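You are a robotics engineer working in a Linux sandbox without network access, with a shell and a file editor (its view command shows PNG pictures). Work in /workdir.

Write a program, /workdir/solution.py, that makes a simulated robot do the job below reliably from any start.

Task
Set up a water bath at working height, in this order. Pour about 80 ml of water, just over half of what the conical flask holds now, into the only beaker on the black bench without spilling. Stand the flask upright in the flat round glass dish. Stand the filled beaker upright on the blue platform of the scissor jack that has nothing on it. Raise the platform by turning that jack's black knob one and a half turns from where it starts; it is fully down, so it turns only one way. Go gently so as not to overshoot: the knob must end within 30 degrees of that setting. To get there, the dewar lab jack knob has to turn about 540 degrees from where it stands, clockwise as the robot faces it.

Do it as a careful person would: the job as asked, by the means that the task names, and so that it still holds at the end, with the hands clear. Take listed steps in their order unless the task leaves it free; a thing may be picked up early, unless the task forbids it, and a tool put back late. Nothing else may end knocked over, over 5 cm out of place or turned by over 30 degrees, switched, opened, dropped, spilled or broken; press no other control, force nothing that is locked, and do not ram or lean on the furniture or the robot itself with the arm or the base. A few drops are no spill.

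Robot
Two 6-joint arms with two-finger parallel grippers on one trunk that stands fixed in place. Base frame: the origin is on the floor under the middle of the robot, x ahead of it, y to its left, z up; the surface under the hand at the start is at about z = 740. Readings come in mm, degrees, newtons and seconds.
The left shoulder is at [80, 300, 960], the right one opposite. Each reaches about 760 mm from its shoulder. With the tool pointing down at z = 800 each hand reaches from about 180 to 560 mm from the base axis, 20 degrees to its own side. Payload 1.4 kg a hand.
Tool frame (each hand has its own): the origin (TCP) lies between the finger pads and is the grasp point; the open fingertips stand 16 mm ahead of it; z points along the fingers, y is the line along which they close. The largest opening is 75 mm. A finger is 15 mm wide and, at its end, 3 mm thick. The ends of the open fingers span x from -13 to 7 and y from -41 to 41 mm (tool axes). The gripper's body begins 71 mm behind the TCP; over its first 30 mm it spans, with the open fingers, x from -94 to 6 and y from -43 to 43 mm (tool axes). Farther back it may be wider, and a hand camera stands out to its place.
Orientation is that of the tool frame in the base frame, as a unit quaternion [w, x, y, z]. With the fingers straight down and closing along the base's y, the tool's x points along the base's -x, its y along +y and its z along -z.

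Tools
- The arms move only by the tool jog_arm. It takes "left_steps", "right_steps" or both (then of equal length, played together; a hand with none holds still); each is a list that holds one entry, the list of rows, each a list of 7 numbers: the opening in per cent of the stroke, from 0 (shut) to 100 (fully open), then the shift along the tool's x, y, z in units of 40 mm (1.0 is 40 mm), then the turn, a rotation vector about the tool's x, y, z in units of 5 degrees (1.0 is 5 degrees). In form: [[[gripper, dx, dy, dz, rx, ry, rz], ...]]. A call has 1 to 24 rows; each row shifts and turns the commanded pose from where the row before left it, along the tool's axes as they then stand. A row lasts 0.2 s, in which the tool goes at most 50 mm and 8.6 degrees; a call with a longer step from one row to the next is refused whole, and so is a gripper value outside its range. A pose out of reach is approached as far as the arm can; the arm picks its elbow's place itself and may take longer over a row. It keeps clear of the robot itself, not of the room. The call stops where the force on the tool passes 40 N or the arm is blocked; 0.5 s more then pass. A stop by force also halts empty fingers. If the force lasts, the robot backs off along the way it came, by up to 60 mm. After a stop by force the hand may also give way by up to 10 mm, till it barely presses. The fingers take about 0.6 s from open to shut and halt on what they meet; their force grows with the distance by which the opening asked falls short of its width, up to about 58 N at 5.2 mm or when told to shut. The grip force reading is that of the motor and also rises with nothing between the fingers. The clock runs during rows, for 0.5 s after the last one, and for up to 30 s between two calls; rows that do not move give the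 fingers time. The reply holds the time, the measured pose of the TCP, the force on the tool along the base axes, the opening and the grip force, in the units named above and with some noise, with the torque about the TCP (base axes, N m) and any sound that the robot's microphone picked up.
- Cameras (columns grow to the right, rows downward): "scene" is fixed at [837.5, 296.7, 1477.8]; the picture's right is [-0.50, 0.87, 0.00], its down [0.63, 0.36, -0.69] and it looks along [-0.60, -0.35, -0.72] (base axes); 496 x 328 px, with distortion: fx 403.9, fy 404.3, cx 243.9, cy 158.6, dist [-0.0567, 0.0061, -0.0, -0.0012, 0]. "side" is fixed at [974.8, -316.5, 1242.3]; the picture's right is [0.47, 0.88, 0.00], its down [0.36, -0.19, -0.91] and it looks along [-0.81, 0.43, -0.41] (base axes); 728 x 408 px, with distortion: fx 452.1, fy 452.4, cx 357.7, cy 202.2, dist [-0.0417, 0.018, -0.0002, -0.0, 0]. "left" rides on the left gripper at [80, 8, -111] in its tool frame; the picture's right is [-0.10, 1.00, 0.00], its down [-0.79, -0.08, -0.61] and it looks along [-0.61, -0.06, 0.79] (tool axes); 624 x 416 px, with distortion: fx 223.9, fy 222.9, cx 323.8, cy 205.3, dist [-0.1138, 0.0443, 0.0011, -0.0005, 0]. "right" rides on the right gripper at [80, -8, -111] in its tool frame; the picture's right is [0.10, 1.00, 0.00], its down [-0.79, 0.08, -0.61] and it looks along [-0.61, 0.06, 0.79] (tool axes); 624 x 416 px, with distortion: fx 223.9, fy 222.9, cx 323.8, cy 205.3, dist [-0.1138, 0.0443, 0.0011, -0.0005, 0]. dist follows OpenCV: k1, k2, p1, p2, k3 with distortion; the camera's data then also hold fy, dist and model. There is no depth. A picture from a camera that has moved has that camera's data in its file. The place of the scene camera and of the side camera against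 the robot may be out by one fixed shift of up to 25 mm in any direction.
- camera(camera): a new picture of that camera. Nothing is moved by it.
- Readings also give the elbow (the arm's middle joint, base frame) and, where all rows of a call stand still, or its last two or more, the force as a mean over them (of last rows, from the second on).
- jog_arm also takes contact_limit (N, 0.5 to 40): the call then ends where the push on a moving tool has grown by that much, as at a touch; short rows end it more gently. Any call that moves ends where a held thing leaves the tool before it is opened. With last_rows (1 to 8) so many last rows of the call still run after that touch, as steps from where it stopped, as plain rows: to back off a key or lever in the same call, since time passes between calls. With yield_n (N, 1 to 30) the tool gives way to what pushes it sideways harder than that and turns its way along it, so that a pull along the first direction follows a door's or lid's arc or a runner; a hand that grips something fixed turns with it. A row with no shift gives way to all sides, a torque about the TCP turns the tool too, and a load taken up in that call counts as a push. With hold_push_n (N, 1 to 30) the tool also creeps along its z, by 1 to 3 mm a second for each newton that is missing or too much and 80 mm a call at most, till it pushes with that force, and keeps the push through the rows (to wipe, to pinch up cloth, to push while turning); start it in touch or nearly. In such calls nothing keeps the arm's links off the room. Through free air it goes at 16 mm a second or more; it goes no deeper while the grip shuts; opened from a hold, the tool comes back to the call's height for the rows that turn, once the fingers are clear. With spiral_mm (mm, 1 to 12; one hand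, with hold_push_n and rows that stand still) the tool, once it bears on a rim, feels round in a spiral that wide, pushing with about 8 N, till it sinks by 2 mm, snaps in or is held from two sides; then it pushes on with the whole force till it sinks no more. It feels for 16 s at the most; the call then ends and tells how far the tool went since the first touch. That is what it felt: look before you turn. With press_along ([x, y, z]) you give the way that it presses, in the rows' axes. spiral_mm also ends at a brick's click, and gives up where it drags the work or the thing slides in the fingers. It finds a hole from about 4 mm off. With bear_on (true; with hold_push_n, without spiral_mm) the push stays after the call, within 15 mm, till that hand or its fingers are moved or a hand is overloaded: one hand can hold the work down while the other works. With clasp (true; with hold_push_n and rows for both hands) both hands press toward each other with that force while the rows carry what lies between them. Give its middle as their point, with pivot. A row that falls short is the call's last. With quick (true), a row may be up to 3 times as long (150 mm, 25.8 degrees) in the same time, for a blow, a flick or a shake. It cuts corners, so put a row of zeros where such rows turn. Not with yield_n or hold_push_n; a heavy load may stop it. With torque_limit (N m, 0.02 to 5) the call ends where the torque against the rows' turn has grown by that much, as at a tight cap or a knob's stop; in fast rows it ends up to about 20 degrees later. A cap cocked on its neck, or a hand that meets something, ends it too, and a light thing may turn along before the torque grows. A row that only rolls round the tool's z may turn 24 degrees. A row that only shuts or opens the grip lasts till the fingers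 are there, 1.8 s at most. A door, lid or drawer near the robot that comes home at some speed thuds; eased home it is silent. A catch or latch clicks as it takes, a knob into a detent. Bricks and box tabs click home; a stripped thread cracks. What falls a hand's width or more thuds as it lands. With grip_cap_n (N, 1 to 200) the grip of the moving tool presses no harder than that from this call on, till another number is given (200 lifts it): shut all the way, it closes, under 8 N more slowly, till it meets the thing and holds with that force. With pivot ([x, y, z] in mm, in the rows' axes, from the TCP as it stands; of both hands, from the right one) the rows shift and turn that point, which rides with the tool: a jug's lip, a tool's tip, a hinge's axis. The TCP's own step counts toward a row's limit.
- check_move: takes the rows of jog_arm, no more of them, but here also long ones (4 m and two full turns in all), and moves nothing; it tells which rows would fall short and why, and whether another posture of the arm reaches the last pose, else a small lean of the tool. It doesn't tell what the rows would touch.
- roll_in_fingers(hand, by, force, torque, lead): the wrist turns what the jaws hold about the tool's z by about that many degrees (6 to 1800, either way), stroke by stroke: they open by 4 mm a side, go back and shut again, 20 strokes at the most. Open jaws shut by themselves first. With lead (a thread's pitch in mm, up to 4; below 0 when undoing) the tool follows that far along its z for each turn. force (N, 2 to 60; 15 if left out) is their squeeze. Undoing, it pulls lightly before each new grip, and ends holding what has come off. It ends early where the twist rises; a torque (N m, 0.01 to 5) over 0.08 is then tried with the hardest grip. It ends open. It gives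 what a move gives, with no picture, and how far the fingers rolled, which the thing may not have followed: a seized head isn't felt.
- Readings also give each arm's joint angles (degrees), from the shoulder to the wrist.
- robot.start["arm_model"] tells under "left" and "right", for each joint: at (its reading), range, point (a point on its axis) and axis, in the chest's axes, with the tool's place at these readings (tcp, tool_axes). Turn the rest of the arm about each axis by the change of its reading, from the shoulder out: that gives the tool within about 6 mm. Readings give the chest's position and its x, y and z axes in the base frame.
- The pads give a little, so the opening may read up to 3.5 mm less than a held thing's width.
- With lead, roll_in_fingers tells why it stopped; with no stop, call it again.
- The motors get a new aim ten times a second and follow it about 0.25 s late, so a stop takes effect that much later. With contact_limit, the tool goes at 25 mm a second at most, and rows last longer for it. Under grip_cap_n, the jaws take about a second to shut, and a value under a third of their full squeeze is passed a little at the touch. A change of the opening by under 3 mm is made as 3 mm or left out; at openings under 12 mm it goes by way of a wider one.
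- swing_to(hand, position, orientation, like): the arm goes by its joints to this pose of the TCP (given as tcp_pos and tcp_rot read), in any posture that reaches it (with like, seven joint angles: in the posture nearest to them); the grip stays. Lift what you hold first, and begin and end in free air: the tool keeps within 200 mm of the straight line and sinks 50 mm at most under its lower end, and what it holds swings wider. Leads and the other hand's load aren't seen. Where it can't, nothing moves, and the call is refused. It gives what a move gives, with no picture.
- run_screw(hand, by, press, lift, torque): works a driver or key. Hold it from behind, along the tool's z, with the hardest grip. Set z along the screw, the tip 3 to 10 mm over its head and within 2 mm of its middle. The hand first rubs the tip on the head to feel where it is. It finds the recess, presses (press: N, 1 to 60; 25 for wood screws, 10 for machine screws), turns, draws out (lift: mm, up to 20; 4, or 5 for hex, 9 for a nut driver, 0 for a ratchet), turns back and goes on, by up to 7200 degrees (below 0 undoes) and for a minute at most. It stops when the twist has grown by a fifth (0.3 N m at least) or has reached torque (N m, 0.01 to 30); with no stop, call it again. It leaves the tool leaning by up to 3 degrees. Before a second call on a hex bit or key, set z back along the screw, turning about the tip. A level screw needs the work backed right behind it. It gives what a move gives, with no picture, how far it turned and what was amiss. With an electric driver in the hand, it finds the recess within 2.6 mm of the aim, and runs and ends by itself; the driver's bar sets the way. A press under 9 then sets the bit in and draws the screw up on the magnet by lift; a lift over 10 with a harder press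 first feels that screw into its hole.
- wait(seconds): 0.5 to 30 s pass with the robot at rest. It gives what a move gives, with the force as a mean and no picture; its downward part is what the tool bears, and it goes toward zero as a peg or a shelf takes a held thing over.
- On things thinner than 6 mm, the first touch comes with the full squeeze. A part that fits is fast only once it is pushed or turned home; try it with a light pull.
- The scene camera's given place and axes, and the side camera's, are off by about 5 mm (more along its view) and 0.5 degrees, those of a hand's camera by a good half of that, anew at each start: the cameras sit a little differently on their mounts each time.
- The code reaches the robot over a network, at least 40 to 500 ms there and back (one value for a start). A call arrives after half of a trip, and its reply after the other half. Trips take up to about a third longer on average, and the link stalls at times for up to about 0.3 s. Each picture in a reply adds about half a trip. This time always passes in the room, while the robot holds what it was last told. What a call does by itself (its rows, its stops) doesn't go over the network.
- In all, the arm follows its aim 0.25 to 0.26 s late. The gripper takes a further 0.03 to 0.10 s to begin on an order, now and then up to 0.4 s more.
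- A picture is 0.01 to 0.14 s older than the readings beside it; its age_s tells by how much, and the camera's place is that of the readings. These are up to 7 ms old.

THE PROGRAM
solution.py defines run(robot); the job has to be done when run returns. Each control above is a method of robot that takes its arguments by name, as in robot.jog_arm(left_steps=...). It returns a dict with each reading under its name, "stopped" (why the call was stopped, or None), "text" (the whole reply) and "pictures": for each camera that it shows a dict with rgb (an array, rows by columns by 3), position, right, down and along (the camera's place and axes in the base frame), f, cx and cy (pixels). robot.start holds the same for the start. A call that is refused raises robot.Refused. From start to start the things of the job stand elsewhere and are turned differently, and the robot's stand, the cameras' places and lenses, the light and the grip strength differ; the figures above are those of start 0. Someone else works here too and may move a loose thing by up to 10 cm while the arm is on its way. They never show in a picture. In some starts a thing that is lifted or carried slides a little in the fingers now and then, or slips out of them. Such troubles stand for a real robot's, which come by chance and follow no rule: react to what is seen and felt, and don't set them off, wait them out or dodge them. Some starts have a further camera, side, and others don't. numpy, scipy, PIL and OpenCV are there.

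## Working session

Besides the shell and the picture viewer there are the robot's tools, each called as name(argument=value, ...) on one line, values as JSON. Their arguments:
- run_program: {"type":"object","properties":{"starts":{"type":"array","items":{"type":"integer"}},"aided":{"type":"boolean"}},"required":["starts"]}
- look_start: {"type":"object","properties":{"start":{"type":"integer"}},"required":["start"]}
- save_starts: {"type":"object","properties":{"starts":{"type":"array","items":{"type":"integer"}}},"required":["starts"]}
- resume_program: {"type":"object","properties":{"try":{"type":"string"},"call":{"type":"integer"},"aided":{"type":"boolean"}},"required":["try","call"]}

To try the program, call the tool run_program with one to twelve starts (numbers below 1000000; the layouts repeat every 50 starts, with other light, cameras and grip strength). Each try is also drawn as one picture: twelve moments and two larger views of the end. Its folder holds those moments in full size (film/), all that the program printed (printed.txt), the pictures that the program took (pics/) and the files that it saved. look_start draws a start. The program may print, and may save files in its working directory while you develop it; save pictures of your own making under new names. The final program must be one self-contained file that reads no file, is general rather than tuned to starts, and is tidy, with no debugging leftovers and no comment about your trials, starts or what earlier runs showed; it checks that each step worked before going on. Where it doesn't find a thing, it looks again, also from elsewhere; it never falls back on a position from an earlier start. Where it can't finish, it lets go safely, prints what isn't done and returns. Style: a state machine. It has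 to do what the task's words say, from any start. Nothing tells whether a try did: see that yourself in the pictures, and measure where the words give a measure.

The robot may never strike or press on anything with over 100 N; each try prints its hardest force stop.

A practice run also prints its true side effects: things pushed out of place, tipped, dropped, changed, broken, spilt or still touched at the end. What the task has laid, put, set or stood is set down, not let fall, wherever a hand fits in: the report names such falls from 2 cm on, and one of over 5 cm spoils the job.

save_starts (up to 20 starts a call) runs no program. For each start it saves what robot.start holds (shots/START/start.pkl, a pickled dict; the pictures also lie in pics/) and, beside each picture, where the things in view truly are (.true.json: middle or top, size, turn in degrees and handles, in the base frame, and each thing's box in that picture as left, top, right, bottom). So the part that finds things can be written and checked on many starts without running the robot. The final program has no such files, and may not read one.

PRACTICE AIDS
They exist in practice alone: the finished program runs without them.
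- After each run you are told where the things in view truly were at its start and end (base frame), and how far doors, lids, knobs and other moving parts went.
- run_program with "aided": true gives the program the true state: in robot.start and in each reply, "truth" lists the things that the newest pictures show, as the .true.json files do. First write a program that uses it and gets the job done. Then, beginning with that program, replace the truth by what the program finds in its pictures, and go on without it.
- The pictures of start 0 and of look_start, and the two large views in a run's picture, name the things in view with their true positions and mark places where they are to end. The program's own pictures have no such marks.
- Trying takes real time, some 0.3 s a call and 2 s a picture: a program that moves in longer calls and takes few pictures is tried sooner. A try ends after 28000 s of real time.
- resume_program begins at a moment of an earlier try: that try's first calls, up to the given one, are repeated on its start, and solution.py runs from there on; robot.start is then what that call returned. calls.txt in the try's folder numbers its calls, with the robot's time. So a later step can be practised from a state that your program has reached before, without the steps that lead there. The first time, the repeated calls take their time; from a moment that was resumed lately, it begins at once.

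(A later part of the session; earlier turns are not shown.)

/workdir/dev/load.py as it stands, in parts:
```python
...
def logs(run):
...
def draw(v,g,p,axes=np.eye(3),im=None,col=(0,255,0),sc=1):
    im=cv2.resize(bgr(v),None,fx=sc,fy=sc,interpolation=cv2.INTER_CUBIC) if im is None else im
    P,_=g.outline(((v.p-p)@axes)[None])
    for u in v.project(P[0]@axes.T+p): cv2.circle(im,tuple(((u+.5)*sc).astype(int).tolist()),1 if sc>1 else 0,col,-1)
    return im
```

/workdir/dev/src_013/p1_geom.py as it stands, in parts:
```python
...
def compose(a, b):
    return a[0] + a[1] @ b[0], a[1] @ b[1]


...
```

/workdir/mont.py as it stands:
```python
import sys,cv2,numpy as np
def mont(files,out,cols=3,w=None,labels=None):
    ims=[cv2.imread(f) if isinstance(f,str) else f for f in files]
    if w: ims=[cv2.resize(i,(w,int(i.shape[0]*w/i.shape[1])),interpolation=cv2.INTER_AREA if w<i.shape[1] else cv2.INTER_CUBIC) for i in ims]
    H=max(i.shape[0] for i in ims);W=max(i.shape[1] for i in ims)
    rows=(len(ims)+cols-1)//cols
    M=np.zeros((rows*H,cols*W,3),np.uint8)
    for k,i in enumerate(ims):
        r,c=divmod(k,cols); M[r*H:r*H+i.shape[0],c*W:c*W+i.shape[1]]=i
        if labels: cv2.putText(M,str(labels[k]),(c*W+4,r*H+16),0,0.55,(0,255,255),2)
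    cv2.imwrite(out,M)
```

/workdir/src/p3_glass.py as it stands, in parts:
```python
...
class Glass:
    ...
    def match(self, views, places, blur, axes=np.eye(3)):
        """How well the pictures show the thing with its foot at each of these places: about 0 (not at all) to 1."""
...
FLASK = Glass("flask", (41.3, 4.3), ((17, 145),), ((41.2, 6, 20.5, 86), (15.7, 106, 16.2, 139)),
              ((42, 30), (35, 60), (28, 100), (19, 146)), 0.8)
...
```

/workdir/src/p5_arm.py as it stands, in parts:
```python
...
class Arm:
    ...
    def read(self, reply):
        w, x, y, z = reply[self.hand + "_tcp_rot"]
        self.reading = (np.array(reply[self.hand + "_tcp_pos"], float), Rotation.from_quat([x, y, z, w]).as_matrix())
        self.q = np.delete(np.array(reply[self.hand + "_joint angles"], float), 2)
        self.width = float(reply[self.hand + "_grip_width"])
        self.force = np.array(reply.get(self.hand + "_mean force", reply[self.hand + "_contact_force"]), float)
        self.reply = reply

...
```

run_program(starts=[0,1,3], aided=true)

```text
start 0: the program did not end by itself; ended at 583 s after 447 calls; force stops 0; side effects: none; picture: runs/018_start0/film.png
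truly, at the start (base frame, mm): conical flask middle [536.0, -155.0, 812.0], turned -92.0 degrees; lab beaker middle [490.0, 248.0, 787.0], turned -87.0 degrees; petri dish middle [384.0, -174.0, 747.0], turned -127.0 degrees; dewar lab jack top top [480.0, 0.0, 796.0], turned -90.0 degrees; dewar lab jack knob middle [383.0, 0.0, 768.0], turned to -0.0 degrees (shut 0.0, open 5040.0); lid middle [540.0, 360.0, 829.0], turned -90.0 degrees; silica sand jar middle [540.0, 360.0, 786.0], turned -90.0 degrees; lid middle [540.0, 440.0, 829.0], turned -90.0 degrees; soapy water tray middle [528.0, -400.0, 761.0], turned -90.0 degrees; silica gel jar middle [540.0, 440.0, 786.0], turned -90.0 degrees; wiping cloth middle [357.0, 478.0, 741.0], its own corners [[234.0, 604.0, 741.0], [230.0, 365.0, 741.0], [471.0, 358.0, 741.0], [476.0, 597.0, 741.0]], 100% lying open; front organiser lid middle [647.0, 277.0, 896.0], turned to -0.0 degrees (shut 0.0, open 100.0); second organiser lid middle [704.0, 277.0, 896.0], turned to -0.0 degrees (shut 0.0, open 100.0); ultrasonic cleaner start key middle [704.0, -293.0, 815.0], slid to -0.0 (shut 0.0, open 2.0); lab thermometer middle [260.0, -550.0, 745.0], turned -90.0 degrees; dewar lab jack thrust collar middle [390.0, 0.0, 768.0], slid to -0.0 (shut -2.0, open 70.0)
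truly, at the end (base frame, mm): conical flask middle [536.0, -155.0, 812.0], turned -92.0 degrees; lab beaker middle [453.0, 200.0, 787.0], turned -100.0 degrees; petri dish middle [384.0, -174.0, 747.0], turned -127.0 degrees; dewar lab jack top top [480.0, 0.0, 796.0], turned -90.0 degrees; dewar lab jack knob middle [383.0, 0.0, 768.0], turned to -0.0 degrees (shut 0.0, open 5040.0); lid middle [540.0, 360.0, 829.0], turned -90.0 degrees; lid middle [540.0, 440.0, 829.0], turned -90.0 degrees; front organiser lid middle [647.0, 277.0, 896.0], turned to -0.0 degrees (shut 0.0, open 100.0); silica sand jar middle [540.0, 360.0, 786.0], turned -90.0 degrees; silica gel jar middle [540.0, 440.0, 786.0], turned -90.0 degrees; slit foam collar middle [715.0, -386.0, 907.0]; soapy water tray middle [528.0, -400.0, 761.0], turned -90.0 degrees; second organiser lid middle [704.0, 277.0, 896.0], turned to -0.0 degrees (shut 0.0, open 100.0); foam pad middle [712.0, -384.0, 882.0]; ultrasonic cleaner lid middle [712.0, -396.0, 867.0], turned to -0.0 degrees (shut 0.0, open 100.0); wiping cloth middle [357.0, 478.0, 741.0], its own corners [[234.0, 604.0, 741.0], [230.0, 365.0, 741.0], [471.0, 358.0, 741.0], [476.0, 597.0, 741.0]], 100% lying open
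truly, parts that move: dewar lab jack knob turns from 0 (shut) to 5040 (open) degrees: -0 at the start, -0 to -0 on the way, -0 at the end; front organiser lid turns from 0 (shut) to 100 (open) degrees: -0 at the start, -0 to -0 on the way, -0 at the end; second organiser lid turns from 0 (shut) to 100 (open) degrees: -0 at the start, -0 to -0 on the way, -0 at the end; ultrasonic cleaner start key slides from 0 (shut) to 2 (open) mm: -0 at the start, -0 to -0 on the way, -0 at the end; dewar lab jack thrust collar slides from -2 (shut) to 70 (open) mm: -0 at the start, -0 to -0 on the way, -0 at the end; dewar lab jack platform slides from 0 (shut) to 126 (open) mm: -0 at the start, -0 to -0 on the way, -0 at the end; dewar lab jack lower inner arm turns from -2 (shut) to 62 (open) degrees: -0 at the start, -0 to -0 on the way, -0 at the end; dewar lab jack upper outer arm turns from -2 (shut) to 62 (open) degrees: -0 at the start, -0 to -0 on the way, -0 at the end
Trouble: the flask does not stay in place
Trouble: the flask does not stay in place
Trouble: the flask does not stay in place
Trouble: the flask does not stay in place
Trouble: the flask does not stay in place
Trouble: the flask does not stay in place
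Trouble: the flask does not stay in place

start 1: the program ran to its end; ended at 866 s after 515 calls; force stops 0; side effects: beaker a tipped; spilled 65 ml or g; spilled 12 ml, which were soaked up; beaker a is still touched; something was spilt; picture: runs/018_start1/film.png
truly, at the start (base frame, mm): conical flask middle [534.0, -299.0, 812.0], turned 147.0 degrees; lab beaker middle [366.0, 138.0, 787.0], turned -170.0 degrees; petri dish middle [375.0, -276.0, 747.0], turned 138.0 degrees; dewar lab jack top top [530.0, -50.0, 796.0], turned -90.0 degrees; dewar lab jack knob middle [433.0, -50.0, 768.0], turned to -0.0 degrees (shut 0.0, open 5040.0); wiping cloth middle [407.0, 428.0, 741.0], its own corners [[284.0, 554.0, 741.0], [280.0, 315.0, 741.0], [521.0, 308.0, 741.0], [526.0, 547.0, 741.0]], 100% lying open; lid middle [590.0, 310.0, 829.0], turned -90.0 degrees; lid middle [590.0, 390.0, 829.0], turned -90.0 degrees; silica sand jar middle [590.0, 310.0, 786.0], turned -90.0 degrees; silica gel jar middle [590.0, 390.0, 786.0], turned -90.0 degrees; soapy water tray middle [578.0, -450.0, 761.0], turned -90.0 degrees; dewar lab jack thrust collar middle [440.0, -50.0, 768.0], slid to -0.0 (shut -2.0, open 70.0); dewar lab jack upper inner arm middle [498.0, -50.0, 779.0], turned to -0.0 degrees (shut -2.0, open 62.0); dewar lab jack lower inner arm middle [486.0, -50.0, 764.0], turned to -0.0 degrees (shut -2.0, open 62.0); dewar lab jack platform middle [530.0, -50.0, 793.0], slid to -0.0 (shut 0.0, open 126.0); front organiser lid middle [697.0, 227.0, 896.0], turned to -0.0 degrees (shut 0.0, open 100.0)
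truly, at the end (base frame, mm): conical flask middle [377.0, -278.0, 824.0], turned 151.0 degrees; lab beaker middle [463.0, 304.0, 914.0], turned 177.0 degrees; petri dish middle [378.0, -278.0, 747.0], turned 140.0 degrees; dewar lab jack top top [530.0, -50.0, 809.0], turned -90.0 degrees; dewar lab jack knob middle [434.0, -50.0, 775.0], turned to 536.7 degrees (shut 0.0, open 5040.0); lid middle [590.0, 310.0, 829.0], turned -90.0 degrees; lid middle [590.0, 390.0, 829.0], turned -90.0 degrees; silica sand jar middle [590.0, 310.0, 786.0], turned -90.0 degrees; silica gel jar middle [590.0, 390.0, 786.0], turned -90.0 degrees; wiping cloth middle [407.0, 428.0, 741.0], its own corners [[284.0, 554.0, 741.0], [280.0, 315.0, 741.0], [521.0, 308.0, 741.0], [526.0, 547.0, 741.0]], 100% lying open; front organiser lid middle [697.0, 227.0, 896.0], turned to -0.0 degrees (shut 0.0, open 100.0); second organiser lid middle [754.0, 227.0, 896.0], turned to -0.0 degrees (shut 0.0, open 100.0); black parts organiser middle [823.0, 227.0, 820.0], turned -90.0 degrees; third organiser lid middle [811.0, 227.0, 896.0], turned to -0.0 degrees (shut 0.0, open 100.0); notebook middle [750.0, 465.0, 746.0], turned -89.0 degrees; soapy water tray middle [578.0, -450.0, 761.0], turned -90.0 degrees
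truly, parts that move: dewar lab jack knob turns from 0 (shut) to 5040 (open) degrees: -0 at the start, -0 to 536.7 on the way, 536.7 at the end; dewar lab jack thrust collar slides from -2 (shut) to 70 (open) mm: -0 at the start, -0 to 6.8 on the way, 6.8 at the end; dewar lab jack upper inner arm turns from -2 (shut) to 62 (open) degrees: -0 at the start, -0 to 4.8 on the way, 4.8 at the end; dewar lab jack lower inner arm turns from -2 (shut) to 62 (open) degrees: -0 at the start, -0 to 2.4 on the way, 2.4 at the end; dewar lab jack platform slides from 0 (shut) to 126 (open) mm: -0 at the start, -0 to 13.4 on the way, 13.4 at the end; front organiser lid turns from 0 (shut) to 100 (open) degrees: -0 at the start, -0 to -0 on the way, -0 at the end; dewar lab jack upper outer arm turns from -2 (shut) to 62 (open) degrees: -0 at the start, -0 to 4.8 on the way, 4.8 at the end; dewar lab jack lower outer arm turns from -2 (shut) to 62 (open) degrees: -0 at the start, -0 to 4.8 on the way, 4.8 at the end
Trouble: the flask does not stay in place
Trouble: the flask does not stay in place
gauge 81.86649592452086

start 3: the program ran to its end; ended at 722 s after 367 calls; force stops 0; side effects: beaker a tipped; spilled 33 ml or g; beaker a is still touched; something was spilt; picture: runs/018_start3/film.png
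truly, at the start (base frame, mm): conical flask middle [581.0, -252.0, 812.0], turned -100.0 degrees; lab beaker middle [531.0, 162.0, 787.0], turned -86.0 degrees; petri dish middle [421.0, -203.0, 747.0], turned -118.0 degrees; dewar lab jack top top [530.0, 0.0, 796.0], turned -90.0 degrees; dewar lab jack knob middle [433.0, 0.0, 768.0], turned to -0.0 degrees (shut 0.0, open 5040.0); lid middle [590.0, 360.0, 829.0], turned -90.0 degrees; wiping cloth middle [407.0, 478.0, 741.0], its own corners [[284.0, 604.0, 741.0], [280.0, 365.0, 741.0], [521.0, 358.0, 741.0], [526.0, 597.0, 741.0]], 100% lying open; silica sand jar middle [590.0, 360.0, 786.0], turned -90.0 degrees; lid middle [590.0, 440.0, 829.0], turned -90.0 degrees; soapy water tray middle [578.0, -400.0, 761.0], turned -90.0 degrees; silica gel jar middle [590.0, 440.0, 786.0], turned -90.0 degrees; front organiser lid middle [697.0, 277.0, 896.0], turned to -0.0 degrees (shut 0.0, open 100.0); lab thermometer middle [310.0, -550.0, 745.0], turned -90.0 degrees; dewar lab jack thrust collar middle [440.0, 0.0, 768.0], slid to -0.0 (shut -2.0, open 70.0); marker pen middle [380.0, -600.0, 749.0], turned -90.0 degrees; dewar lab jack upper inner arm middle [498.0, 0.0, 779.0], turned to -0.0 degrees (shut -2.0, open 62.0)
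truly, at the end (base frame, mm): conical flask middle [421.0, -204.0, 824.0], turned -90.0 degrees; lab beaker middle [461.0, 304.0, 919.0], turned -41.0 degrees; petri dish middle [421.0, -204.0, 747.0], turned -118.0 degrees; dewar lab jack top top [530.0, 0.0, 809.0], turned -90.0 degrees; dewar lab jack knob middle [434.0, 0.0, 775.0], turned to 538.9 degrees (shut 0.0, open 5040.0); lid middle [590.0, 360.0, 829.0], turned -90.0 degrees; silica sand jar middle [590.0, 360.0, 786.0], turned -90.0 degrees; lid middle [590.0, 440.0, 829.0], turned -90.0 degrees; silica gel jar middle [590.0, 440.0, 786.0], turned -90.0 degrees; front organiser lid middle [697.0, 277.0, 896.0], turned to -0.0 degrees (shut 0.0, open 100.0); wiping cloth middle [407.0, 478.0, 741.0], its own corners [[284.0, 604.0, 741.0], [280.0, 365.0, 741.0], [521.0, 358.0, 741.0], [526.0, 597.0, 741.0]], 100% lying open; second organiser lid middle [754.0, 277.0, 896.0], turned to -0.0 degrees (shut 0.0, open 100.0); dewar lab jack platform middle [530.0, 0.0, 807.0], slid to 13.5 (shut 0.0, open 126.0); dewar lab jack upper inner arm middle [499.0, 0.0, 791.0], turned to 4.8 degrees (shut -2.0, open 62.0); dewar lab jack thrust collar middle [442.0, 0.0, 775.0], slid to 6.8 (shut -2.0, open 70.0); dewar lab jack lower inner arm middle [487.0, 0.0, 770.0], turned to 2.4 degrees (shut -2.0, open 62.0)
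truly, parts that move: dewar lab jack knob turns from 0 (shut) to 5040 (open) degrees: -0 at the start, -0 to 539 on the way, 538.9 at the end; front organiser lid turns from 0 (shut) to 100 (open) degrees: -0 at the start, -0 to -0 on the way, -0 at the end; dewar lab jack thrust collar slides from -2 (shut) to 70 (open) mm: -0 at the start, -0 to 6.8 on the way, 6.8 at the end; dewar lab jack upper inner arm turns from -2 (shut) to 62 (open) degrees: -0 at the start, -0 to 4.8 on the way, 4.8 at the end; second organiser lid turns from 0 (shut) to 100 (open) degrees: -0 at the start, -0 to -0 on the way, -0 at the end; dewar lab jack platform slides from 0 (shut) to 126 (open) mm: -0 at the start, -0 to 13.5 on the way, 13.5 at the end; dewar lab jack lower inner arm turns from -2 (shut) to 62 (open) degrees: -0 at the start, -0 to 2.4 on the way, 2.4 at the end; dewar lab jack upper outer arm turns from -2 (shut) to 62 (open) degrees: -0 at the start, -0 to 4.8 on the way, 4.8 at the end
gauge 78.38281524688168
```

```bash
cd /workdir; ls runs/018_start0; tail -5 runs/018_start0/calls.txt | cut -c1-300; cat runs/018_start0/printed.txt | tail; cut -c1-200 runs/018_start1/trace.txt | head -150
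```

```text
calls.txt
film
film.png
pics
printed.txt
solution.py
443 575.1 s camera
444 578.8 s jog_arm
445 579.8 s jog_arm
446 579.9 s camera
447 583.4 s jog_arm
Trouble: the flask does not stay in place
Trouble: the flask does not stay in place
Trouble: the flask does not stay in place
Trouble: the flask does not stay in place
Trouble: the flask does not stay in place
Trouble: the flask does not stay in place
Trouble: the flask does not stay in place
  57 survey [] -> None {'flask': [533.8, -302.8, 740.0], 'beaker': [370.1, 136.1, 740.0], 'dish': [376.8, -277.6, 740.0]}
57 prepare [] -> next_step 
    63 spot ['beaker'] -> [370.57 135.89 740.  ] 
  63 locate ['beaker', 'left'] -> [370.57 135.89 740.  ] 
63 arrange [] -> pour 
      68 spot ['flask'] -> [ 534.32 -303.32  740.  ] 
      78 spot ['flask'] -> [ 532.32 -303.07  740.  ] 
      89 spot ['flask'] -> [ 532.57 -303.07  740.  ] 
      100 spot ['flask'] -> [ 534.32 -303.82  740.  ] 
      111 spot ['flask'] -> None 
        114 spot ['flask'] -> [ 534.57 -304.07  740.  ] 
      114 locate ['flask', 'right'] -> [ 534.57 -304.07  740.  ] 
    114 close_in !! Trouble('the flask does not stay in place')
  114 take !! Trouble('the flask does not stay in place')
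114 pour !! Trouble('the flask does not stay in place')
  116 free_hand ['left'] -> None 
  117 free_hand ['right'] -> None 
  140 survey [] -> None {'flask': [533.3, -304.7, 740.0], 'beaker': [370.9, 135.7, 740.0], 'dish': [376.1, -278.2, 740.0]}
140 recover [] -> next_step 
    146 spot ['beaker'] -> [369.87 135.7  740.  ] 
  146 locate ['beaker', 'left'] -> [369.87 135.7  740.  ] 
146 arrange [] -> pour 
      151 spot ['flask'] -> [ 532.08 -303.73  740.  ] 
      162 spot ['flask'] -> [ 533.08 -304.48  740.  ] 
      173 spot ['flask'] -> [ 533.58 -304.48  740.  ] 
      184 spot ['flask'] -> [ 534.08 -304.73  740.  ] 
      195 spot ['flask'] -> None 
        198 spot ['flask'] -> [ 534.83 -304.73  740.  ] 
      198 locate ['flask', 'right'] -> [ 534.83 -304.73  740.  ] 
    198 close_in !! Trouble('the flask does not stay in place')
  198 take !! Trouble('the flask does not stay in place')
198 pour !! Trouble('the flask does not stay in place')
  200 free_hand ['left'] -> None 
  201 free_hand ['right'] -> None 
  224 survey [] -> None {'flask': [533.2, -305.3, 740.0], 'beaker': [371.1, 135.4, 740.0], 'dish': [376.5, -279.1, 740.0]}
224 recover [] -> next_step 
    230 spot ['beaker'] -> [370.63 135.37 740.  ] 
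  230 locate ['beaker', 'left'] -> [370.63 135.37 740.  ] 
230 arrange [] -> pour 
      235 spot ['flask'] -> [ 533.74 -304.57  740.  ] 
      245 spot ['flask'] -> [ 534.49 -305.07  740.  ] 
      254 spot ['flask'] -> None 
        257 spot ['flask'] -> [ 534.24 -304.57  740.  ] 
      257 locate ['flask', 'right'] -> [ 534.24 -304.57  740.  ] 
      261 spot ['flask'] -> [ 533.24 -304.57  740.  ] 
    278 check_grip ['right'] ->  [(35.2, np.float64(14.4))]
  278 take ['right', 'flask', 15] -> None [(35.2, np.float64(14.4))]
  293 check_grip ['right'] ->  [(35.2, np.float64(14.4))]
  294 spot ['beaker'] -> [369.38 134.62 740.  ] 
  303 ML 0.0 floor 3.25 tilt 71.0 true 70
  307 ML 0.0 floor 3.25 tilt 73.1 true 72
  310 ML 0.0 floor 3.25 tilt 74.7 true 73
  314 ML 0.0 floor 3.25 tilt 76.6 true 75
  318 ML 0.0 floor 3.25 tilt 78.4 true 77
  322 ML 0.0 floor 3.25 tilt 80.4 true 78
  326 ML 0.0 floor 3.25 tilt 81.7 true 80
  330 ML 0.0 floor 3.25 tilt 83.7 true 82
  334 ML 18.3 floor 3.25 tilt 85.4 true 83
  338 ML 18.3 floor 3.25 tilt 86.8 true 85
  341 ML 37.4 floor 3.25 tilt 88.2 true 86
  345 ML 48.8 floor 3.25 tilt 89.8 true 88
  350 ML 66.2 floor 3.25 tilt 90.8 true 89
  350 ML 74.9 floor 3.25 tilt 90.8 true 89
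  355 ML 73.2 floor 3.25 tilt 91.4 true 89
  355 ML 83.6 floor 3.25 tilt 91.4 true 89
  364 ML 74.9 floor 3.25 tilt 85.3 true 83
  364 ML 74.9 floor 3.25 tilt 85.3 true 83
  364 ML 74.9 floor 3.25 tilt 85.3 true 83
  371 ML 75.8 floor 3.25 tilt 91.8 true 89
  371 ML 75.8 floor 3.25 tilt 91.8 true 89
  376 ML 76.6 floor 3.25 tilt 92.4 true 90
  376 ML 78.4 floor 3.25 tilt 92.4 true 90
  385 ML 81.9 floor 3.25 tilt 85.9 true 83
  385 ML 81.9 floor 3.25 tilt 85.9 true 83
  385 ML 81.9 floor 3.25 tilt 85.9 true 83
  385 fill [] -> True 
392 pour [] -> put_flask_back 
    403 check_grip ['right'] ->  [(35.2, np.float64(14.4))]
    414 let_go ['right'] -> None [('conical', [540.0, -299.0, 812.0], 0), ('lab bea', [366.0, 138.0, 787.0], 0), ('petri d', [375.0, -276.0, 747.0], 0)]
  414 stand ['right'] -> None 
414 put_flask_back [] -> next_step 
    421 spot ['dish'] -> [ 374.49 -279.57  740.  ] 
  421 locate ['dish', 'right'] -> [ 374.49 -279.57  740.  ] 
      426 spot ['flask'] -> [ 539.49 -305.19  740.  ] 
    443 FIT flask foot shift [-5.6  0.  -2.4] ddip -15.0 m 1.11 true tilt 1
    443 check_grip ['right'] ->  [(34.6, np.float64(54.3))]
  443 take ['right', 'flask', 55] -> None [(34.6, np.float64(54.3))]
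  449 FIT flask foot shift [-4.6  0.  -2.1] ddip -14.5 m 1.10 true tilt 0
  449 check_grip ['right'] ->  [(34.6, np.float64(54.3))]
  449 spot ['dish'] -> [ 376.24 -281.57  740.  ] 
    454 FIT flask foot shift [-5.6  0.   2.6] ddip -13.8 m 1.13 true tilt 0
    454 check_grip ['right'] ->  [(34.6, np.float64(54.3))]
    469 let_go ['right'] -> None [('conical', [377.0, -278.0, 824.0], 2), ('lab bea', [366.0, 138.0, 787.0], 0), ('petri d', [378.0, -278.0, 747.0], 0)]
  469 stand ['right'] -> None 
469 stand_flask [] -> check_flask 
478 check_flask [] -> step_done 
    482 spot ['beaker'] -> [370.13 135.62 740.  ] 
  482 locate ['beaker', 'left'] -> [370.13 135.62 740.  ] 
      488 spot ['beaker'] -> [369.63 140.62 740.  ] 
    506 FIT beaker foot shift [-1.2  0.   2.9] ddip 0.5 m 1.15 true tilt 1
    506 check_grip ['left'] ->  [(71.0, np.float64(35.2))]
  506 take ['left', 'beaker', 35] -> None [(71.0, np.float64(35.2))]
    514 FIT beaker foot shift [ 2.7  0.  -0.2] ddip 0.0 m 0.85 true tilt 1
    514 check_grip ['left'] ->  [(71.0, np.float64(35.2))]
    526 let_go ['left'] -> None [('conical', [377.0, -278.0, 824.0], 2), ('lab bea', [532.0, -51.0, 843.0], 0), ('petri d', [378.0, -278.0, 747.0], 0)]
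  526 stand ['left'] -> None 
  527 spot ['beaker'] -> [534.61 -57.54 796.  ] 
527 stand_beaker [] -> step_done 
  531 plan_strokes [] -> ('right', -1, 15, -50) 
  538 lobes 12 m 0.75
  538 read_knob [] -> None KNOB sum 0.0 truth -0.0
  565 lobes 20 m 0.74
  565 read_knob [] -> None KNOB sum 59.4 truth 59.1
  592 lobes 27 m 0.73
  592 read_knob [] -> None KNOB sum 117.9 truth 117.4
  619 lobes 33 m 0.76
  619 read_knob [] -> None KNOB sum 175.3 truth 174.8
  647 lobes 38 m 0.75
  647 read_knob [] -> None KNOB sum 231.7 truth 231.7
  673 lobes 47 m 0.77
  673 read_knob [] -> None KNOB sum 292.1 truth 290.8
  699 lobes 3 m 0.79
  699 read_knob [] -> None KNOB sum 351.0 truth 350.9
  726 lobes 13 m 0.77
  726 read_knob [] -> None KNOB sum 412.4 truth 411.4
  753 lobes 22 m 0.78
  753 read_knob [] -> None KNOB sum 472.9 truth 472.6
  776 lobes 3 m 0.78
  776 read_knob [] -> None KNOB sum 505.3 truth 504.2
  800 lobes 35 m 0.78
  800 read_knob [] -> None KNOB sum 537.3 truth 536.7
800 turn_knob [] -> step_done 
805 withdraw [] -> None 
    811 spot ['beaker'] -> [533.36 -58.04 809.  ] 
  830 FIT beaker foot shift [ 5.8  0.  -0.4] ddip 1.0 m 0.92 true tilt 1
  830 check_grip ['left'] ->  [(71.5, np.float64(35.1))]
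830 take ['left', 'beaker', 35] -> None [(71.5, np.float64(35.1))]
```

```bash
cd /workdir; free -g; cat dev/s.py dev/q.py dev/load.py; python3 dev/s.py 018_start1 | sed -n 1,200p | cut -c1-140 | awk 'NR%1==0' | head -130
```

```text
               total        used        free      shared  buff/cache   available
Mem:               3           0           3           0           0           3
Swap:              0           0           0
exec(open('/workdir/dev/load.py').read())
D=logs(sys.argv[1] if '_' in sys.argv[1] else int(sys.argv[1]))
if len(sys.argv)==2:
    for i,l in enumerate(D['views']): print(i,l['t'],l['v'].name,l['tag'],l['width'])
else:
    idx=[int(a) for a in sys.argv[2].split(',')]
    mont([bgr(D['views'][i]['v'])[::-1,::-1].copy() for i in idx],'/workdir/v/s.png',int(sys.argv[3]) if len(sys.argv)>3 else 2,labels=['%d %.0f'%(i,D['views'][i]['t']) for i in idx])
exec(open('/workdir/dev/load.py').read())
def show(D,t0=0,t1=1e9,hand=None,names=('conical flask','lab beaker','petri dish')):
    for r in D['q']:
        if t0<=r['t']<=t1 and (hand is None or r['hand']==hand):
            o=[(t['name'][:3],t['centre'],t['tilt']) for t in r['truth'] or [] if t['name'] in names]
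            print('%.1f'%r['t'],r['hand'][0],'/'.join(r['tag'].split('/')[-2:]),'n',r['n'],'p',r['pose'][0].round(1),'w',r['width'],'F',r['force'],r['stopped'] or '',*o)
if __name__=='__main__':
    D=logs(sys.argv[1] if '_' in sys.argv[1] else int(sys.argv[1]));show(D,float(sys.argv[2]),float(sys.argv[3]),sys.argv[4] if len(sys.argv)>4 else None)
import sys,pickle,json,glob,os,time
sys.path.insert(0,'/workdir')
from mont import mont
for f in sorted(glob.glob('/workdir/src/p*.py')): exec(compile(open(f).read(),f,'exec'))
np.set_printoptions(precision=2,suppress=True,linewidth=170)
def start_truth(s):
    T={}
    for f in glob.glob(f'/workdir/shots/{s%50}/pics/*.true.json'):
        for t in json.load(open(f))['things']: T.setdefault(t['name'],t)
    return T
def bgr(v,g=.7): return (255*(v.rgb[:,:,::-1]/255.)**g).astype(np.uint8)
def logs(run):
    if isinstance(run,int): run=os.path.basename(glob.glob(f'/workdir/runs/{run:03d}_*')[0])
    D=pickle.load(open(f'/workdir/runs/{run}/log.pkl','rb'))
    L=D if isinstance(D,list) else D['views']
    for l in L:
        v=View.__new__(View);v.__dict__.update(l['v']);l['v']=v
        if v.rgb.ndim<3: v.rgb=cv2.imdecode(v.rgb,1);v.free=np.unpackbits(v.free).reshape(v.rgb.shape[:2])>0
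    if isinstance(D,list): return L
    D['jack']=Jack(*D['jack']);D['start']=int(run.split('start')[1]);return D
def tru(s,jack):
    T=start_truth(s);J=T['dewar lab jack top'];tj=Jack(J['top'][0],J['top'][1],J['yaw']+90)
    return {k:at_height(jack.to_base(tj.to_own(np.array(T[n]['centre'])+(2*heading(T[n]['yaw']) if k=='beaker' else 0))),BENCH) for k,n in (('flask','conical flask'),('beaker','lab beaker'),('dish','petri dish'))}
def rect(v,o,ex,ey,xr,yr,sc,g=.7):
    X,Y=np.meshgrid(np.arange(*xr,1/sc),np.arange(yr[1],yr[0],-1/sc));uv=v.project(o+X[...,None]*ex+Y[...,None]*ey).astype(np.float32)
    im=cv2.remap(bgr(v,g),uv[...,0],uv[...,1],cv2.INTER_CUBIC)
    for x in range(int(np.ceil(xr[0]/10))*10,int(xr[1]),10): cv2.line(im,(int((x-xr[0])*sc),0),(int((x-xr[0])*sc),12),(0,255,0));cv2.putText(im,str(x),(int((x-xr[0])*sc)-8,24),0,.35,(0,255,0))
    for y in range(int(np.ceil(yr[0]/10))*10,int(yr[1]),10): cv2.line(im,(0,int((yr[1]-y)*sc)),(12,int((yr[1]-y)*sc)),(0,255,0));cv2.putText(im,str(y),(14,int((yr[1]-y)*sc)+4),0,.35,(0,255,0))
    return im
GL={'flask':FLASK,'beaker':BEAKER,'dish':DISH}
def tru_at(D,l):
    T=start_truth(D['start']);J=T['dewar lab jack top'];tj=Jack(J['top'][0],J['top'][1],J['yaw']+90);o=tru(D['start'],D['jack'])
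    for r in D['q']:
        if r['t']>l['t']: break
        for t in r['truth'] or []:
            for k,n in (('flask','conical flask'),('beaker','lab beaker'),('dish','petri dish')):
                if t['name']==n: o[k]=D['jack'].to_base(tj.to_own(np.array(t['centre'])+(2*heading(t['yaw']) if k=='beaker' else 0)))-UP*{'flask':72.4,'beaker':47.4,'dish':7}[k]
    return o
def draw(v,g,p,axes=np.eye(3),im=None,col=(0,255,0),sc=1):
    im=cv2.resize(bgr(v),None,fx=sc,fy=sc,interpolation=cv2.INTER_CUBIC) if im is None else im
    P,_=g.outline(((v.p-p)@axes)[None])
    for u in v.project(P[0]@axes.T+p): cv2.circle(im,tuple(((u+.5)*sc).astype(int).tolist()),1 if sc>1 else 0,col,-1)
    return im
0 9.6 right prepare/find_jack 75.0
1 13.6 right prepare/find_jack 75.0
2 18.5 right prepare/find_jack 75.0
3 26.5 left prepare/find_jack 75.0
4 31.2 left prepare/find_jack 75.0
5 37.4 left prepare/find_jack 75.0
6 41.4 left prepare/survey 75.0
7 45.1 left prepare/survey 75.0
8 50.7 right prepare/survey 75.0
9 54.4 right prepare/survey 75.0
10 62.7 left arrange/locate 75.0
11 67.5 right pour/take/close_in 75.0
12 74.1 right pour/take/close_in 75.0
13 78.4 right pour/take/close_in 75.0
14 85.0 right pour/take/close_in 75.0
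15 89.3 right pour/take/close_in 75.0
16 95.9 right pour/take/close_in 75.0
17 100.0 right pour/take/close_in 75.0
18 106.8 right pour/take/close_in 75.0
19 111.1 right pour/take/close_in 75.0
20 114.5 right pour/take/close_in/locate 75.0
21 125.2 left recover/survey 75.0
22 128.8 left recover/survey 75.0
23 134.4 right recover/survey 75.0
24 138.2 right recover/survey 75.0
25 146.5 left arrange/locate 75.0
26 151.4 right pour/take/close_in 75.0
27 158.0 right pour/take/close_in 75.0
28 162.3 right pour/take/close_in 75.0
29 168.9 right pour/take/close_in 75.0
30 173.0 right pour/take/close_in 75.0
31 179.7 right pour/take/close_in 75.0
32 184.0 right pour/take/close_in 75.0
33 190.6 right pour/take/close_in 75.0
34 194.7 right pour/take/close_in 75.0
35 198.1 right pour/take/close_in/locate 75.0
36 208.7 left recover/survey 75.0
37 212.3 left recover/survey 75.0
38 218.1 right recover/survey 75.0
39 221.9 right recover/survey 75.0
40 230.2 left arrange/locate 75.0
41 235.1 right pour/take/close_in 75.0
42 240.7 right pour/take/close_in 75.0
43 244.9 right pour/take/close_in 75.0
44 249.5 right pour/take/close_in 75.0
45 253.8 right pour/take/close_in 75.0
46 257.2 right pour/take/close_in/locate 75.0
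47 260.6 right pour/take/close_in 75.0
48 267.3 right pour/take/close_in 75.0
49 278.3 right pour/take/check_grip 35.2
50 292.8 right pour/check_grip 35.2
51 294.3 left pour 75.0
52 298.7 left pour/fill 75.0
53 298.7 left pour/fill 75.0
54 302.8 left pour/fill 75.0
55 306.7 left pour/fill 75.0
56 310.5 left pour/fill 75.0
57 314.4 left pour/fill 75.0
58 318.3 left pour/fill 75.0
59 322.3 left pour/fill 75.0
60 326.2 left pour/fill 75.0
61 330.2 left pour/fill 75.0
62 334.1 left pour/fill 75.0
63 337.7 left pour/fill 75.0
64 341.4 left pour/fill 75.0
65 345.1 left pour/fill 75.0
66 350.3 left pour/fill 75.0
67 350.3 left pour/fill 75.0
68 355.2 left pour/fill 75.0
69 355.2 left pour/fill 75.0
70 363.5 left pour/fill 75.0
71 363.5 left pour/fill 75.0
72 363.5 left pour/fill 75.0
73 371.4 left pour/fill 75.0
74 371.4 left pour/fill 75.0
75 376.4 left pour/fill 75.0
76 376.4 left pour/fill 75.0
77 384.6 left pour/fill 75.0
78 384.6 left pour/fill 75.0
79 384.6 left pour/fill 75.0
80 402.6 right put_flask_back/stand/check_grip 35.2
81 421.3 right stand_flask/locate 75.0
82 425.6 right stand_flask/take/close_in 75.0
83 432.3 right stand_flask/take/close_in 75.0
84 443.1 right stand_flask/take/check_grip 34.6
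85 449.2 right stand_flask/check_grip 34.6
86 454.0 right stand_flask/stand/check_grip 34.6
87 471.5 right check_flask 74.7
88 475.4 right check_flask 74.7
89 481.8 left stand_beaker/locate 75.0
90 488.0 left stand_beaker/take/close_in 75.0
91 494.6 left stand_beaker/take/close_in 75.0
92 506.2 left stand_beaker/take/check_grip 71.0
93 514.4 left stand_beaker/stand/check_grip 71.0
94 526.8 left stand_beaker 75.0
95 537.5 right turn_knob/read_knob 33.8
96 565.2 right turn_knob/read_knob 33.6
97 592.5 right turn_knob/read_knob 33.8
98 619.3 right turn_knob/read_knob 33.6
99 646.9 right turn_knob/read_knob 34.4
100 673.0 right turn_knob/read_knob 33.6
101 699.0 right turn_knob/read_knob 33.6
102 725.9 right turn_knob/read_knob 33.6
103 753.1 right turn_knob/read_knob 33.8
104 776.2 right turn_knob/read_knob 33.6
105 800.5 right turn_knob/read_knob 34.4
106 811.0 left take/close_in 75.0
107 818.6 left take/close_in 75.0
108 829.7 left take/check_grip 71.5
109 865.3 left  71.4
```

```bash
cd /workdir; cut -c1-180 runs/018_start3/trace.txt | head -100
```

```text
  67 survey [] -> None {'flask': [583.2, -254.8, 740.0], 'beaker': [536.1, 159.0, 740.0], 'dish': [425.4, -203.5, 740.0]}
67 prepare [] -> next_step 
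    73 spot ['beaker'] -> [536.62 158.21 740.  ] 
  73 locate ['beaker', 'left'] -> [536.62 158.21 740.  ] 
      80 spot ['beaker'] -> [536.12 161.46 740.  ] 
    95 FIT beaker foot shift [ 5.   0.  -2.7] ddip -1.0 m 1.05 true tilt 0
    95 check_grip ['left'] ->  [(68.1, np.float64(34.9))]
  95 take ['left', 'beaker', 35] -> None [(68.1, np.float64(34.9))]
    99 FIT beaker foot shift [ 4.4  0.  -3. ] ddip -1.5 m 1.02 true tilt 0
    99 check_grip ['left'] ->  [(68.1, np.float64(34.9))]
    112 let_go ['left'] -> None [('conical', [581.0, -252.0, 812.0], 0), ('lab bea', [482.0, 158.0, 787.0], 0), ('petri d', [421.0, -203.0, 747.0], 0)]
  112 stand ['left'] -> None 
    117 spot ['beaker'] -> [487.57 154.95 740.  ] 
  117 locate ['beaker', 'left'] -> [487.57 154.95 740.  ] 
117 arrange [] -> pour 
      122 spot ['flask'] -> [ 587.92 -253.78  740.  ] 
    140 check_grip ['right'] ->  [(34.6, np.float64(15.2))]
  140 take ['right', 'flask', 15] -> None [(34.6, np.float64(15.2))]
  155 check_grip ['right'] ->  [(34.6, np.float64(15.2))]
  157 spot ['beaker'] -> [488.57 156.2  740.  ] 
  168 ML 0.0 floor 3.75 tilt 72.1 true 71
  173 ML 0.0 floor 3.75 tilt 73.7 true 73
  178 ML 0.0 floor 3.75 tilt 75.4 true 74
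  183 ML 0.0 floor 3.75 tilt 77.6 true 76
  187 ML 0.0 floor 3.75 tilt 79.2 true 78
  192 ML 0.0 floor 3.75 tilt 81.1 true 80
  197 ML 0.0 floor 3.75 tilt 82.9 true 81
  202 ML 20.0 floor 3.75 tilt 84.8 true 83
  206 ML 28.7 floor 3.75 tilt 85.9 true 84
  211 ML 39.2 floor 3.75 tilt 87.0 true 85
  215 ML 52.3 floor 3.75 tilt 88.6 true 87
  221 ML 63.6 floor 3.75 tilt 89.5 true 88
  221 ML 61.0 floor 3.75 tilt 89.5 true 88
  228 ML 67.9 floor 3.75 tilt 90.1 true 88
  228 ML 68.8 floor 3.75 tilt 90.1 true 88
  234 ML 73.2 floor 3.75 tilt 90.7 true 89
  234 ML 71.4 floor 3.75 tilt 90.7 true 89
  240 ML 78.4 floor 3.75 tilt 91.2 true 89
  240 ML 77.5 floor 3.75 tilt 91.2 true 89
  250 ML 74.9 floor 3.75 tilt 84.7 true 83
  250 ML 74.9 floor 3.75 tilt 84.7 true 83
  250 ML 74.9 floor 3.75 tilt 84.7 true 83
  259 ML 82.7 floor 3.75 tilt 91.8 true 89
  259 ML 82.7 floor 3.75 tilt 91.8 true 89
  268 ML 77.5 floor 3.75 tilt 85.0 true 83
  268 ML 78.4 floor 3.75 tilt 85.0 true 83
  268 ML 78.4 floor 3.75 tilt 85.0 true 83
  268 fill [] -> True 
277 pour [] -> put_flask_back 
    288 check_grip ['right'] ->  [(34.6, np.float64(15.2))]
    301 let_go ['right'] -> None [('conical', [589.0, -251.0, 812.0], 0), ('lab bea', [482.0, 158.0, 787.0], 0), ('petri d', [421.0, -203.0, 747.0], 0)]
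  301 stand ['right'] -> None 
301 put_flask_back [] -> next_step 
    308 spot ['dish'] -> [ 424.67 -204.53  740.  ] 
  308 locate ['dish', 'right'] -> [ 424.67 -204.53  740.  ] 
      313 spot ['flask'] -> [ 592.05 -254.16  740.  ] 
    333 FIT flask foot shift [-0.7  0.   0.4] ddip -1.5 m 1.31 true tilt 1
    333 check_grip ['right'] ->  [(34.8, np.float64(54.9))]
  333 take ['right', 'flask', 55] -> None [(34.8, np.float64(54.9))]
  341 FIT flask foot shift [-0.8  0.   2.3] ddip 1.0 m 1.33 true tilt 1
  341 check_grip ['right'] ->  [(34.8, np.float64(54.9))]
  341 spot ['dish'] -> [ 424.92 -205.78  740.  ] 
    346 FIT flask foot shift [-1.3  0.   2.4] ddip 1.0 m 1.23 true tilt 0
    346 check_grip ['right'] ->  [(34.8, np.float64(54.9))]
    364 let_go ['right'] -> None [('conical', [421.0, -204.0, 824.0], 1), ('lab bea', [482.0, 158.0, 787.0], 0), ('petri d', [421.0, -204.0, 747.0], 0)]
  364 stand ['right'] -> None 
364 stand_flask [] -> check_flask 
375 check_flask [] -> step_done 
    379 spot ['beaker'] -> [487.82 154.45 740.  ] 
  379 locate ['beaker', 'left'] -> [487.82 154.45 740.  ] 
      385 spot ['beaker'] -> [488.07 158.7  740.  ] 
    400 FIT beaker foot shift [ 4.1  0.  -2.8] ddip -2.0 m 1.20 true tilt 1
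    400 check_grip ['left'] ->  [(69.5, np.float64(34.8))]
  400 take ['left', 'beaker', 35] -> None [(69.5, np.float64(34.8))]
    406 FIT beaker foot shift [ 5.4  0.  -2.1] ddip 1.5 m 0.96 true tilt 0
    406 check_grip ['left'] ->  [(69.5, np.float64(34.8))]
    418 let_go ['left'] -> None [('conical', [421.0, -204.0, 824.0], 1), ('lab bea', [531.0, 0.0, 843.0], 0), ('petri d', [421.0, -204.0, 747.0], 0)]
  418 stand ['left'] -> None 
  419 spot ['beaker'] -> [535.74  -1.85 796.  ] 
419 stand_beaker [] -> step_done 
  424 plan_strokes [] -> ('left', 1, 55, 0) 
  431 lobes 12 m 0.72
  431 read_knob [] -> None KNOB sum 0.0 truth -0.0
  450 lobes 14 m 0.83
  450 read_knob [] -> None KNOB sum 53.4 truth 53.0
  470 lobes 16 m 0.79
  470 read_knob [] -> None KNOB sum 106.9 truth 106.4
  490 lobes 18 m 0.82
  490 read_knob [] -> None KNOB sum 160.3 truth 159.6
  510 lobes 20 m 0.80
  510 read_knob [] -> None KNOB sum 213.7 truth 212.8
  530 lobes 23 m 0.80
  530 read_knob [] -> None KNOB sum 268.1 truth 266.8
  551 lobes 24 m 0.80
  551 read_knob [] -> None KNOB sum 320.6 truth 320.1
  571 lobes 26 m 0.80
  571 read_knob [] -> None KNOB sum 374.0 truth 374.0
  590 lobes 16 m 0.81
  590 read_knob [] -> None KNOB sum 415.4 truth 414.2
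  608 lobes 4 m 0.78
```

```bash
cd /workdir; python3 dev/s.py 018_start1 11,12,19,49,84,109 2; tail -12 runs/018_start3/trace.txt | cut -c1-200; python3 dev/q.py 018_start3 690 800 | cut -c1-220
```

```text
  608 lobes 4 m 0.78
  608 read_knob [] -> None KNOB sum 454.9 truth 454.8
  627 lobes 45 m 0.81
  627 read_knob [] -> None KNOB sum 495.9 truth 495.9
  646 lobes 36 m 0.77
  646 read_knob [] -> None KNOB sum 538.3 truth 539.0
646 turn_knob [] -> step_done 
655 withdraw [] -> None 
    662 spot ['beaker'] -> [535.74  -3.35 809.  ] 
  686 FIT beaker foot shift [ 1.5  0.  -1.4] ddip -2.0 m 0.99 true tilt 0
  686 check_grip ['left'] ->  [(69.4, np.float64(34.8))]
686 take ['left', 'beaker', 35] -> None [(69.4, np.float64(34.8))]
694.7 l carry n 28 p [468.4 297.9 919.6] w 69.4 F [ 3.5 -0.4 -2.6]  ('con', [421.0, -204.0, 824.0], 1) ('lab', [460.0, 298.0, 916.0], 1) ('pet', [421.0, -204.0, 747.0], 0)
697.6 l  n 9 p [467.9 299.3 917. ] w 69.4 F [0.7 0.8 3.1]  ('con', [421.0, -204.0, 824.0], 1) ('lab', [461.0, 301.0, 915.0], 29) ('pet', [421.0, -204.0, 747.0], 0)
705.1 l  n 38 p [467.1 300.5 918.2] w 69.4 F [ 0.5  0.4 -2.1] out of reach ('con', [421.0, -204.0, 824.0], 1) ('lab', [461.0, 304.0, 919.0], 75) ('pet', [421.0, -204.0, 747.0], 0)
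```

View /workdir/v/s.png

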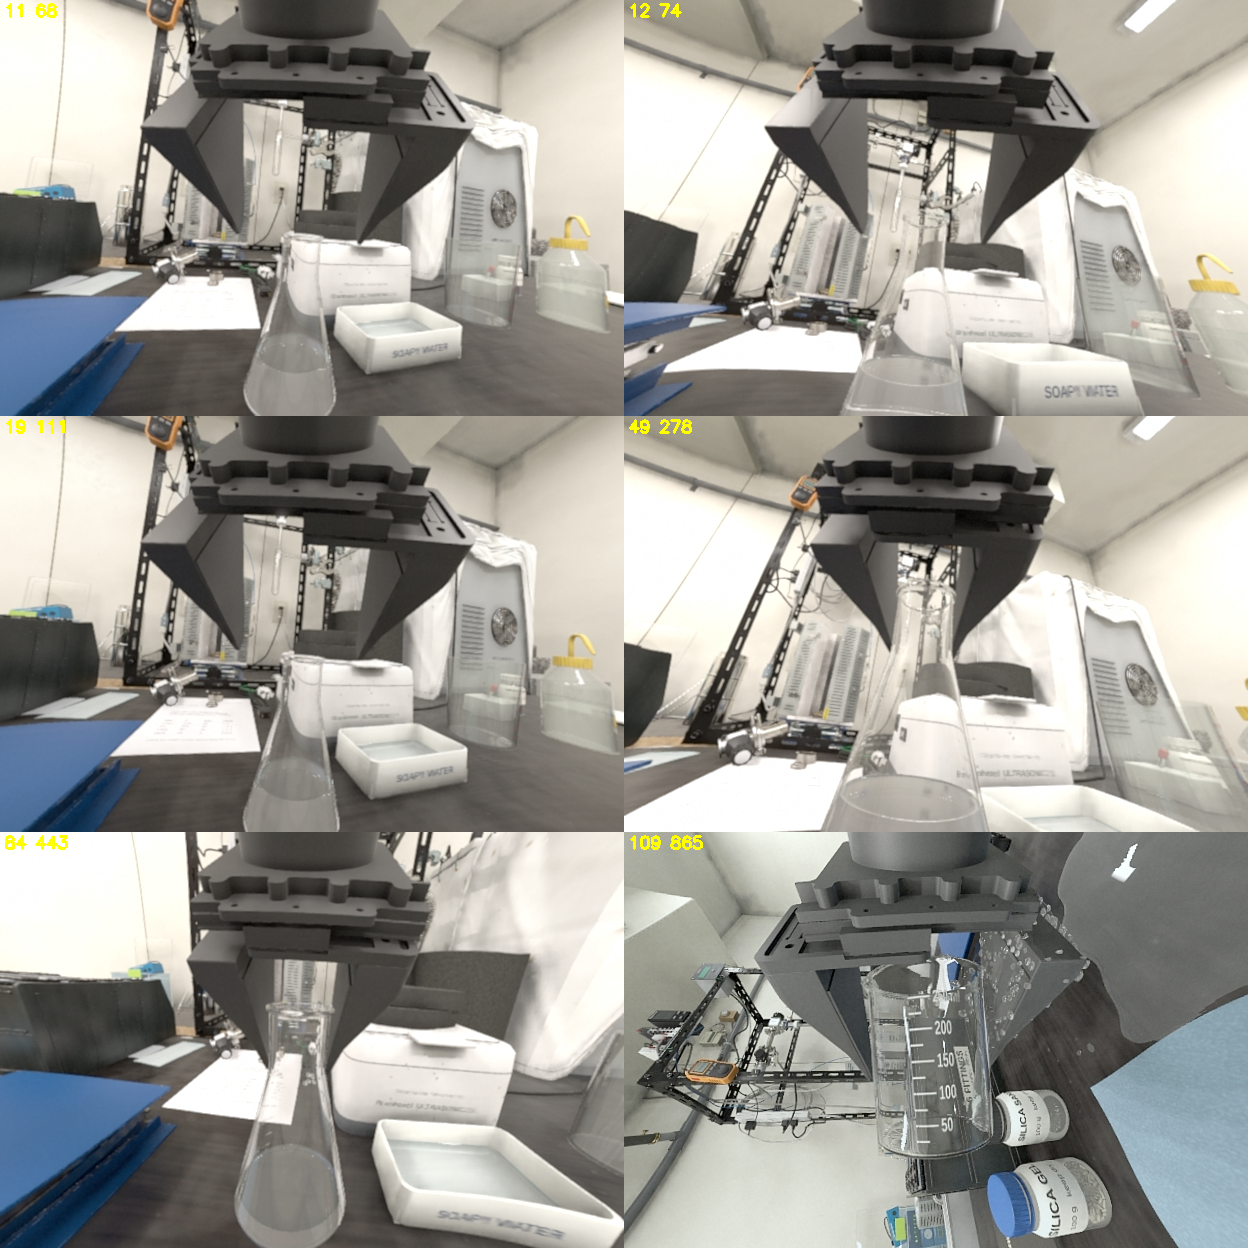

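View /workdir/runs/018_start3/film.png

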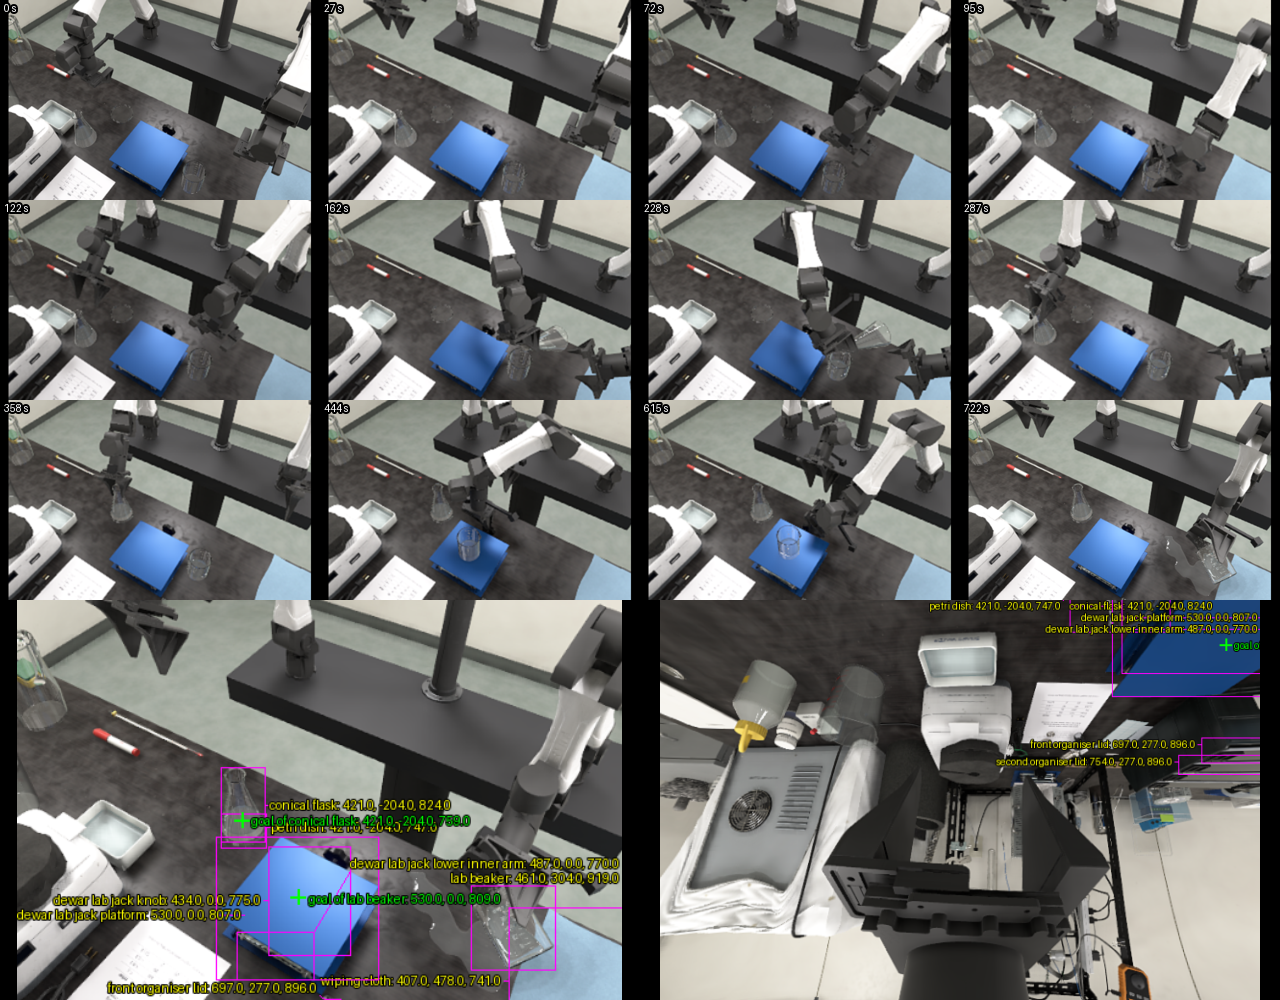

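```bash
cd /workdir
cat > dev/h1.py <<'E'
exec(open('/workdir/dev/load.py').read())
ims=[]
for run in sys.argv[1:]:
    D=logs(run)
    for i,l in enumerate(D['views']):
        if l['thing']=='flask' and l['tag'].endswith('check_grip'):
            v=l['v'];p,R=compose(l['pose'],l['grasp'])
            im=draw(v,FLASK,p,R,sc=2)[::-1,::-1][200:,360:860].copy()
            m=FLASK.match([v],p[None],.8,R)[0]
            cv2.putText(im,'%s %d m%.2f'%(run[-7:],i,m),(5,20),0,.6,(0,255,255),2);ims.append(im)
    del D
mont(ims[:8],'/workdir/v/s.png',4)
E
python3 dev/h1.py 018_start1 018_start3
```

```text
(no output)
```

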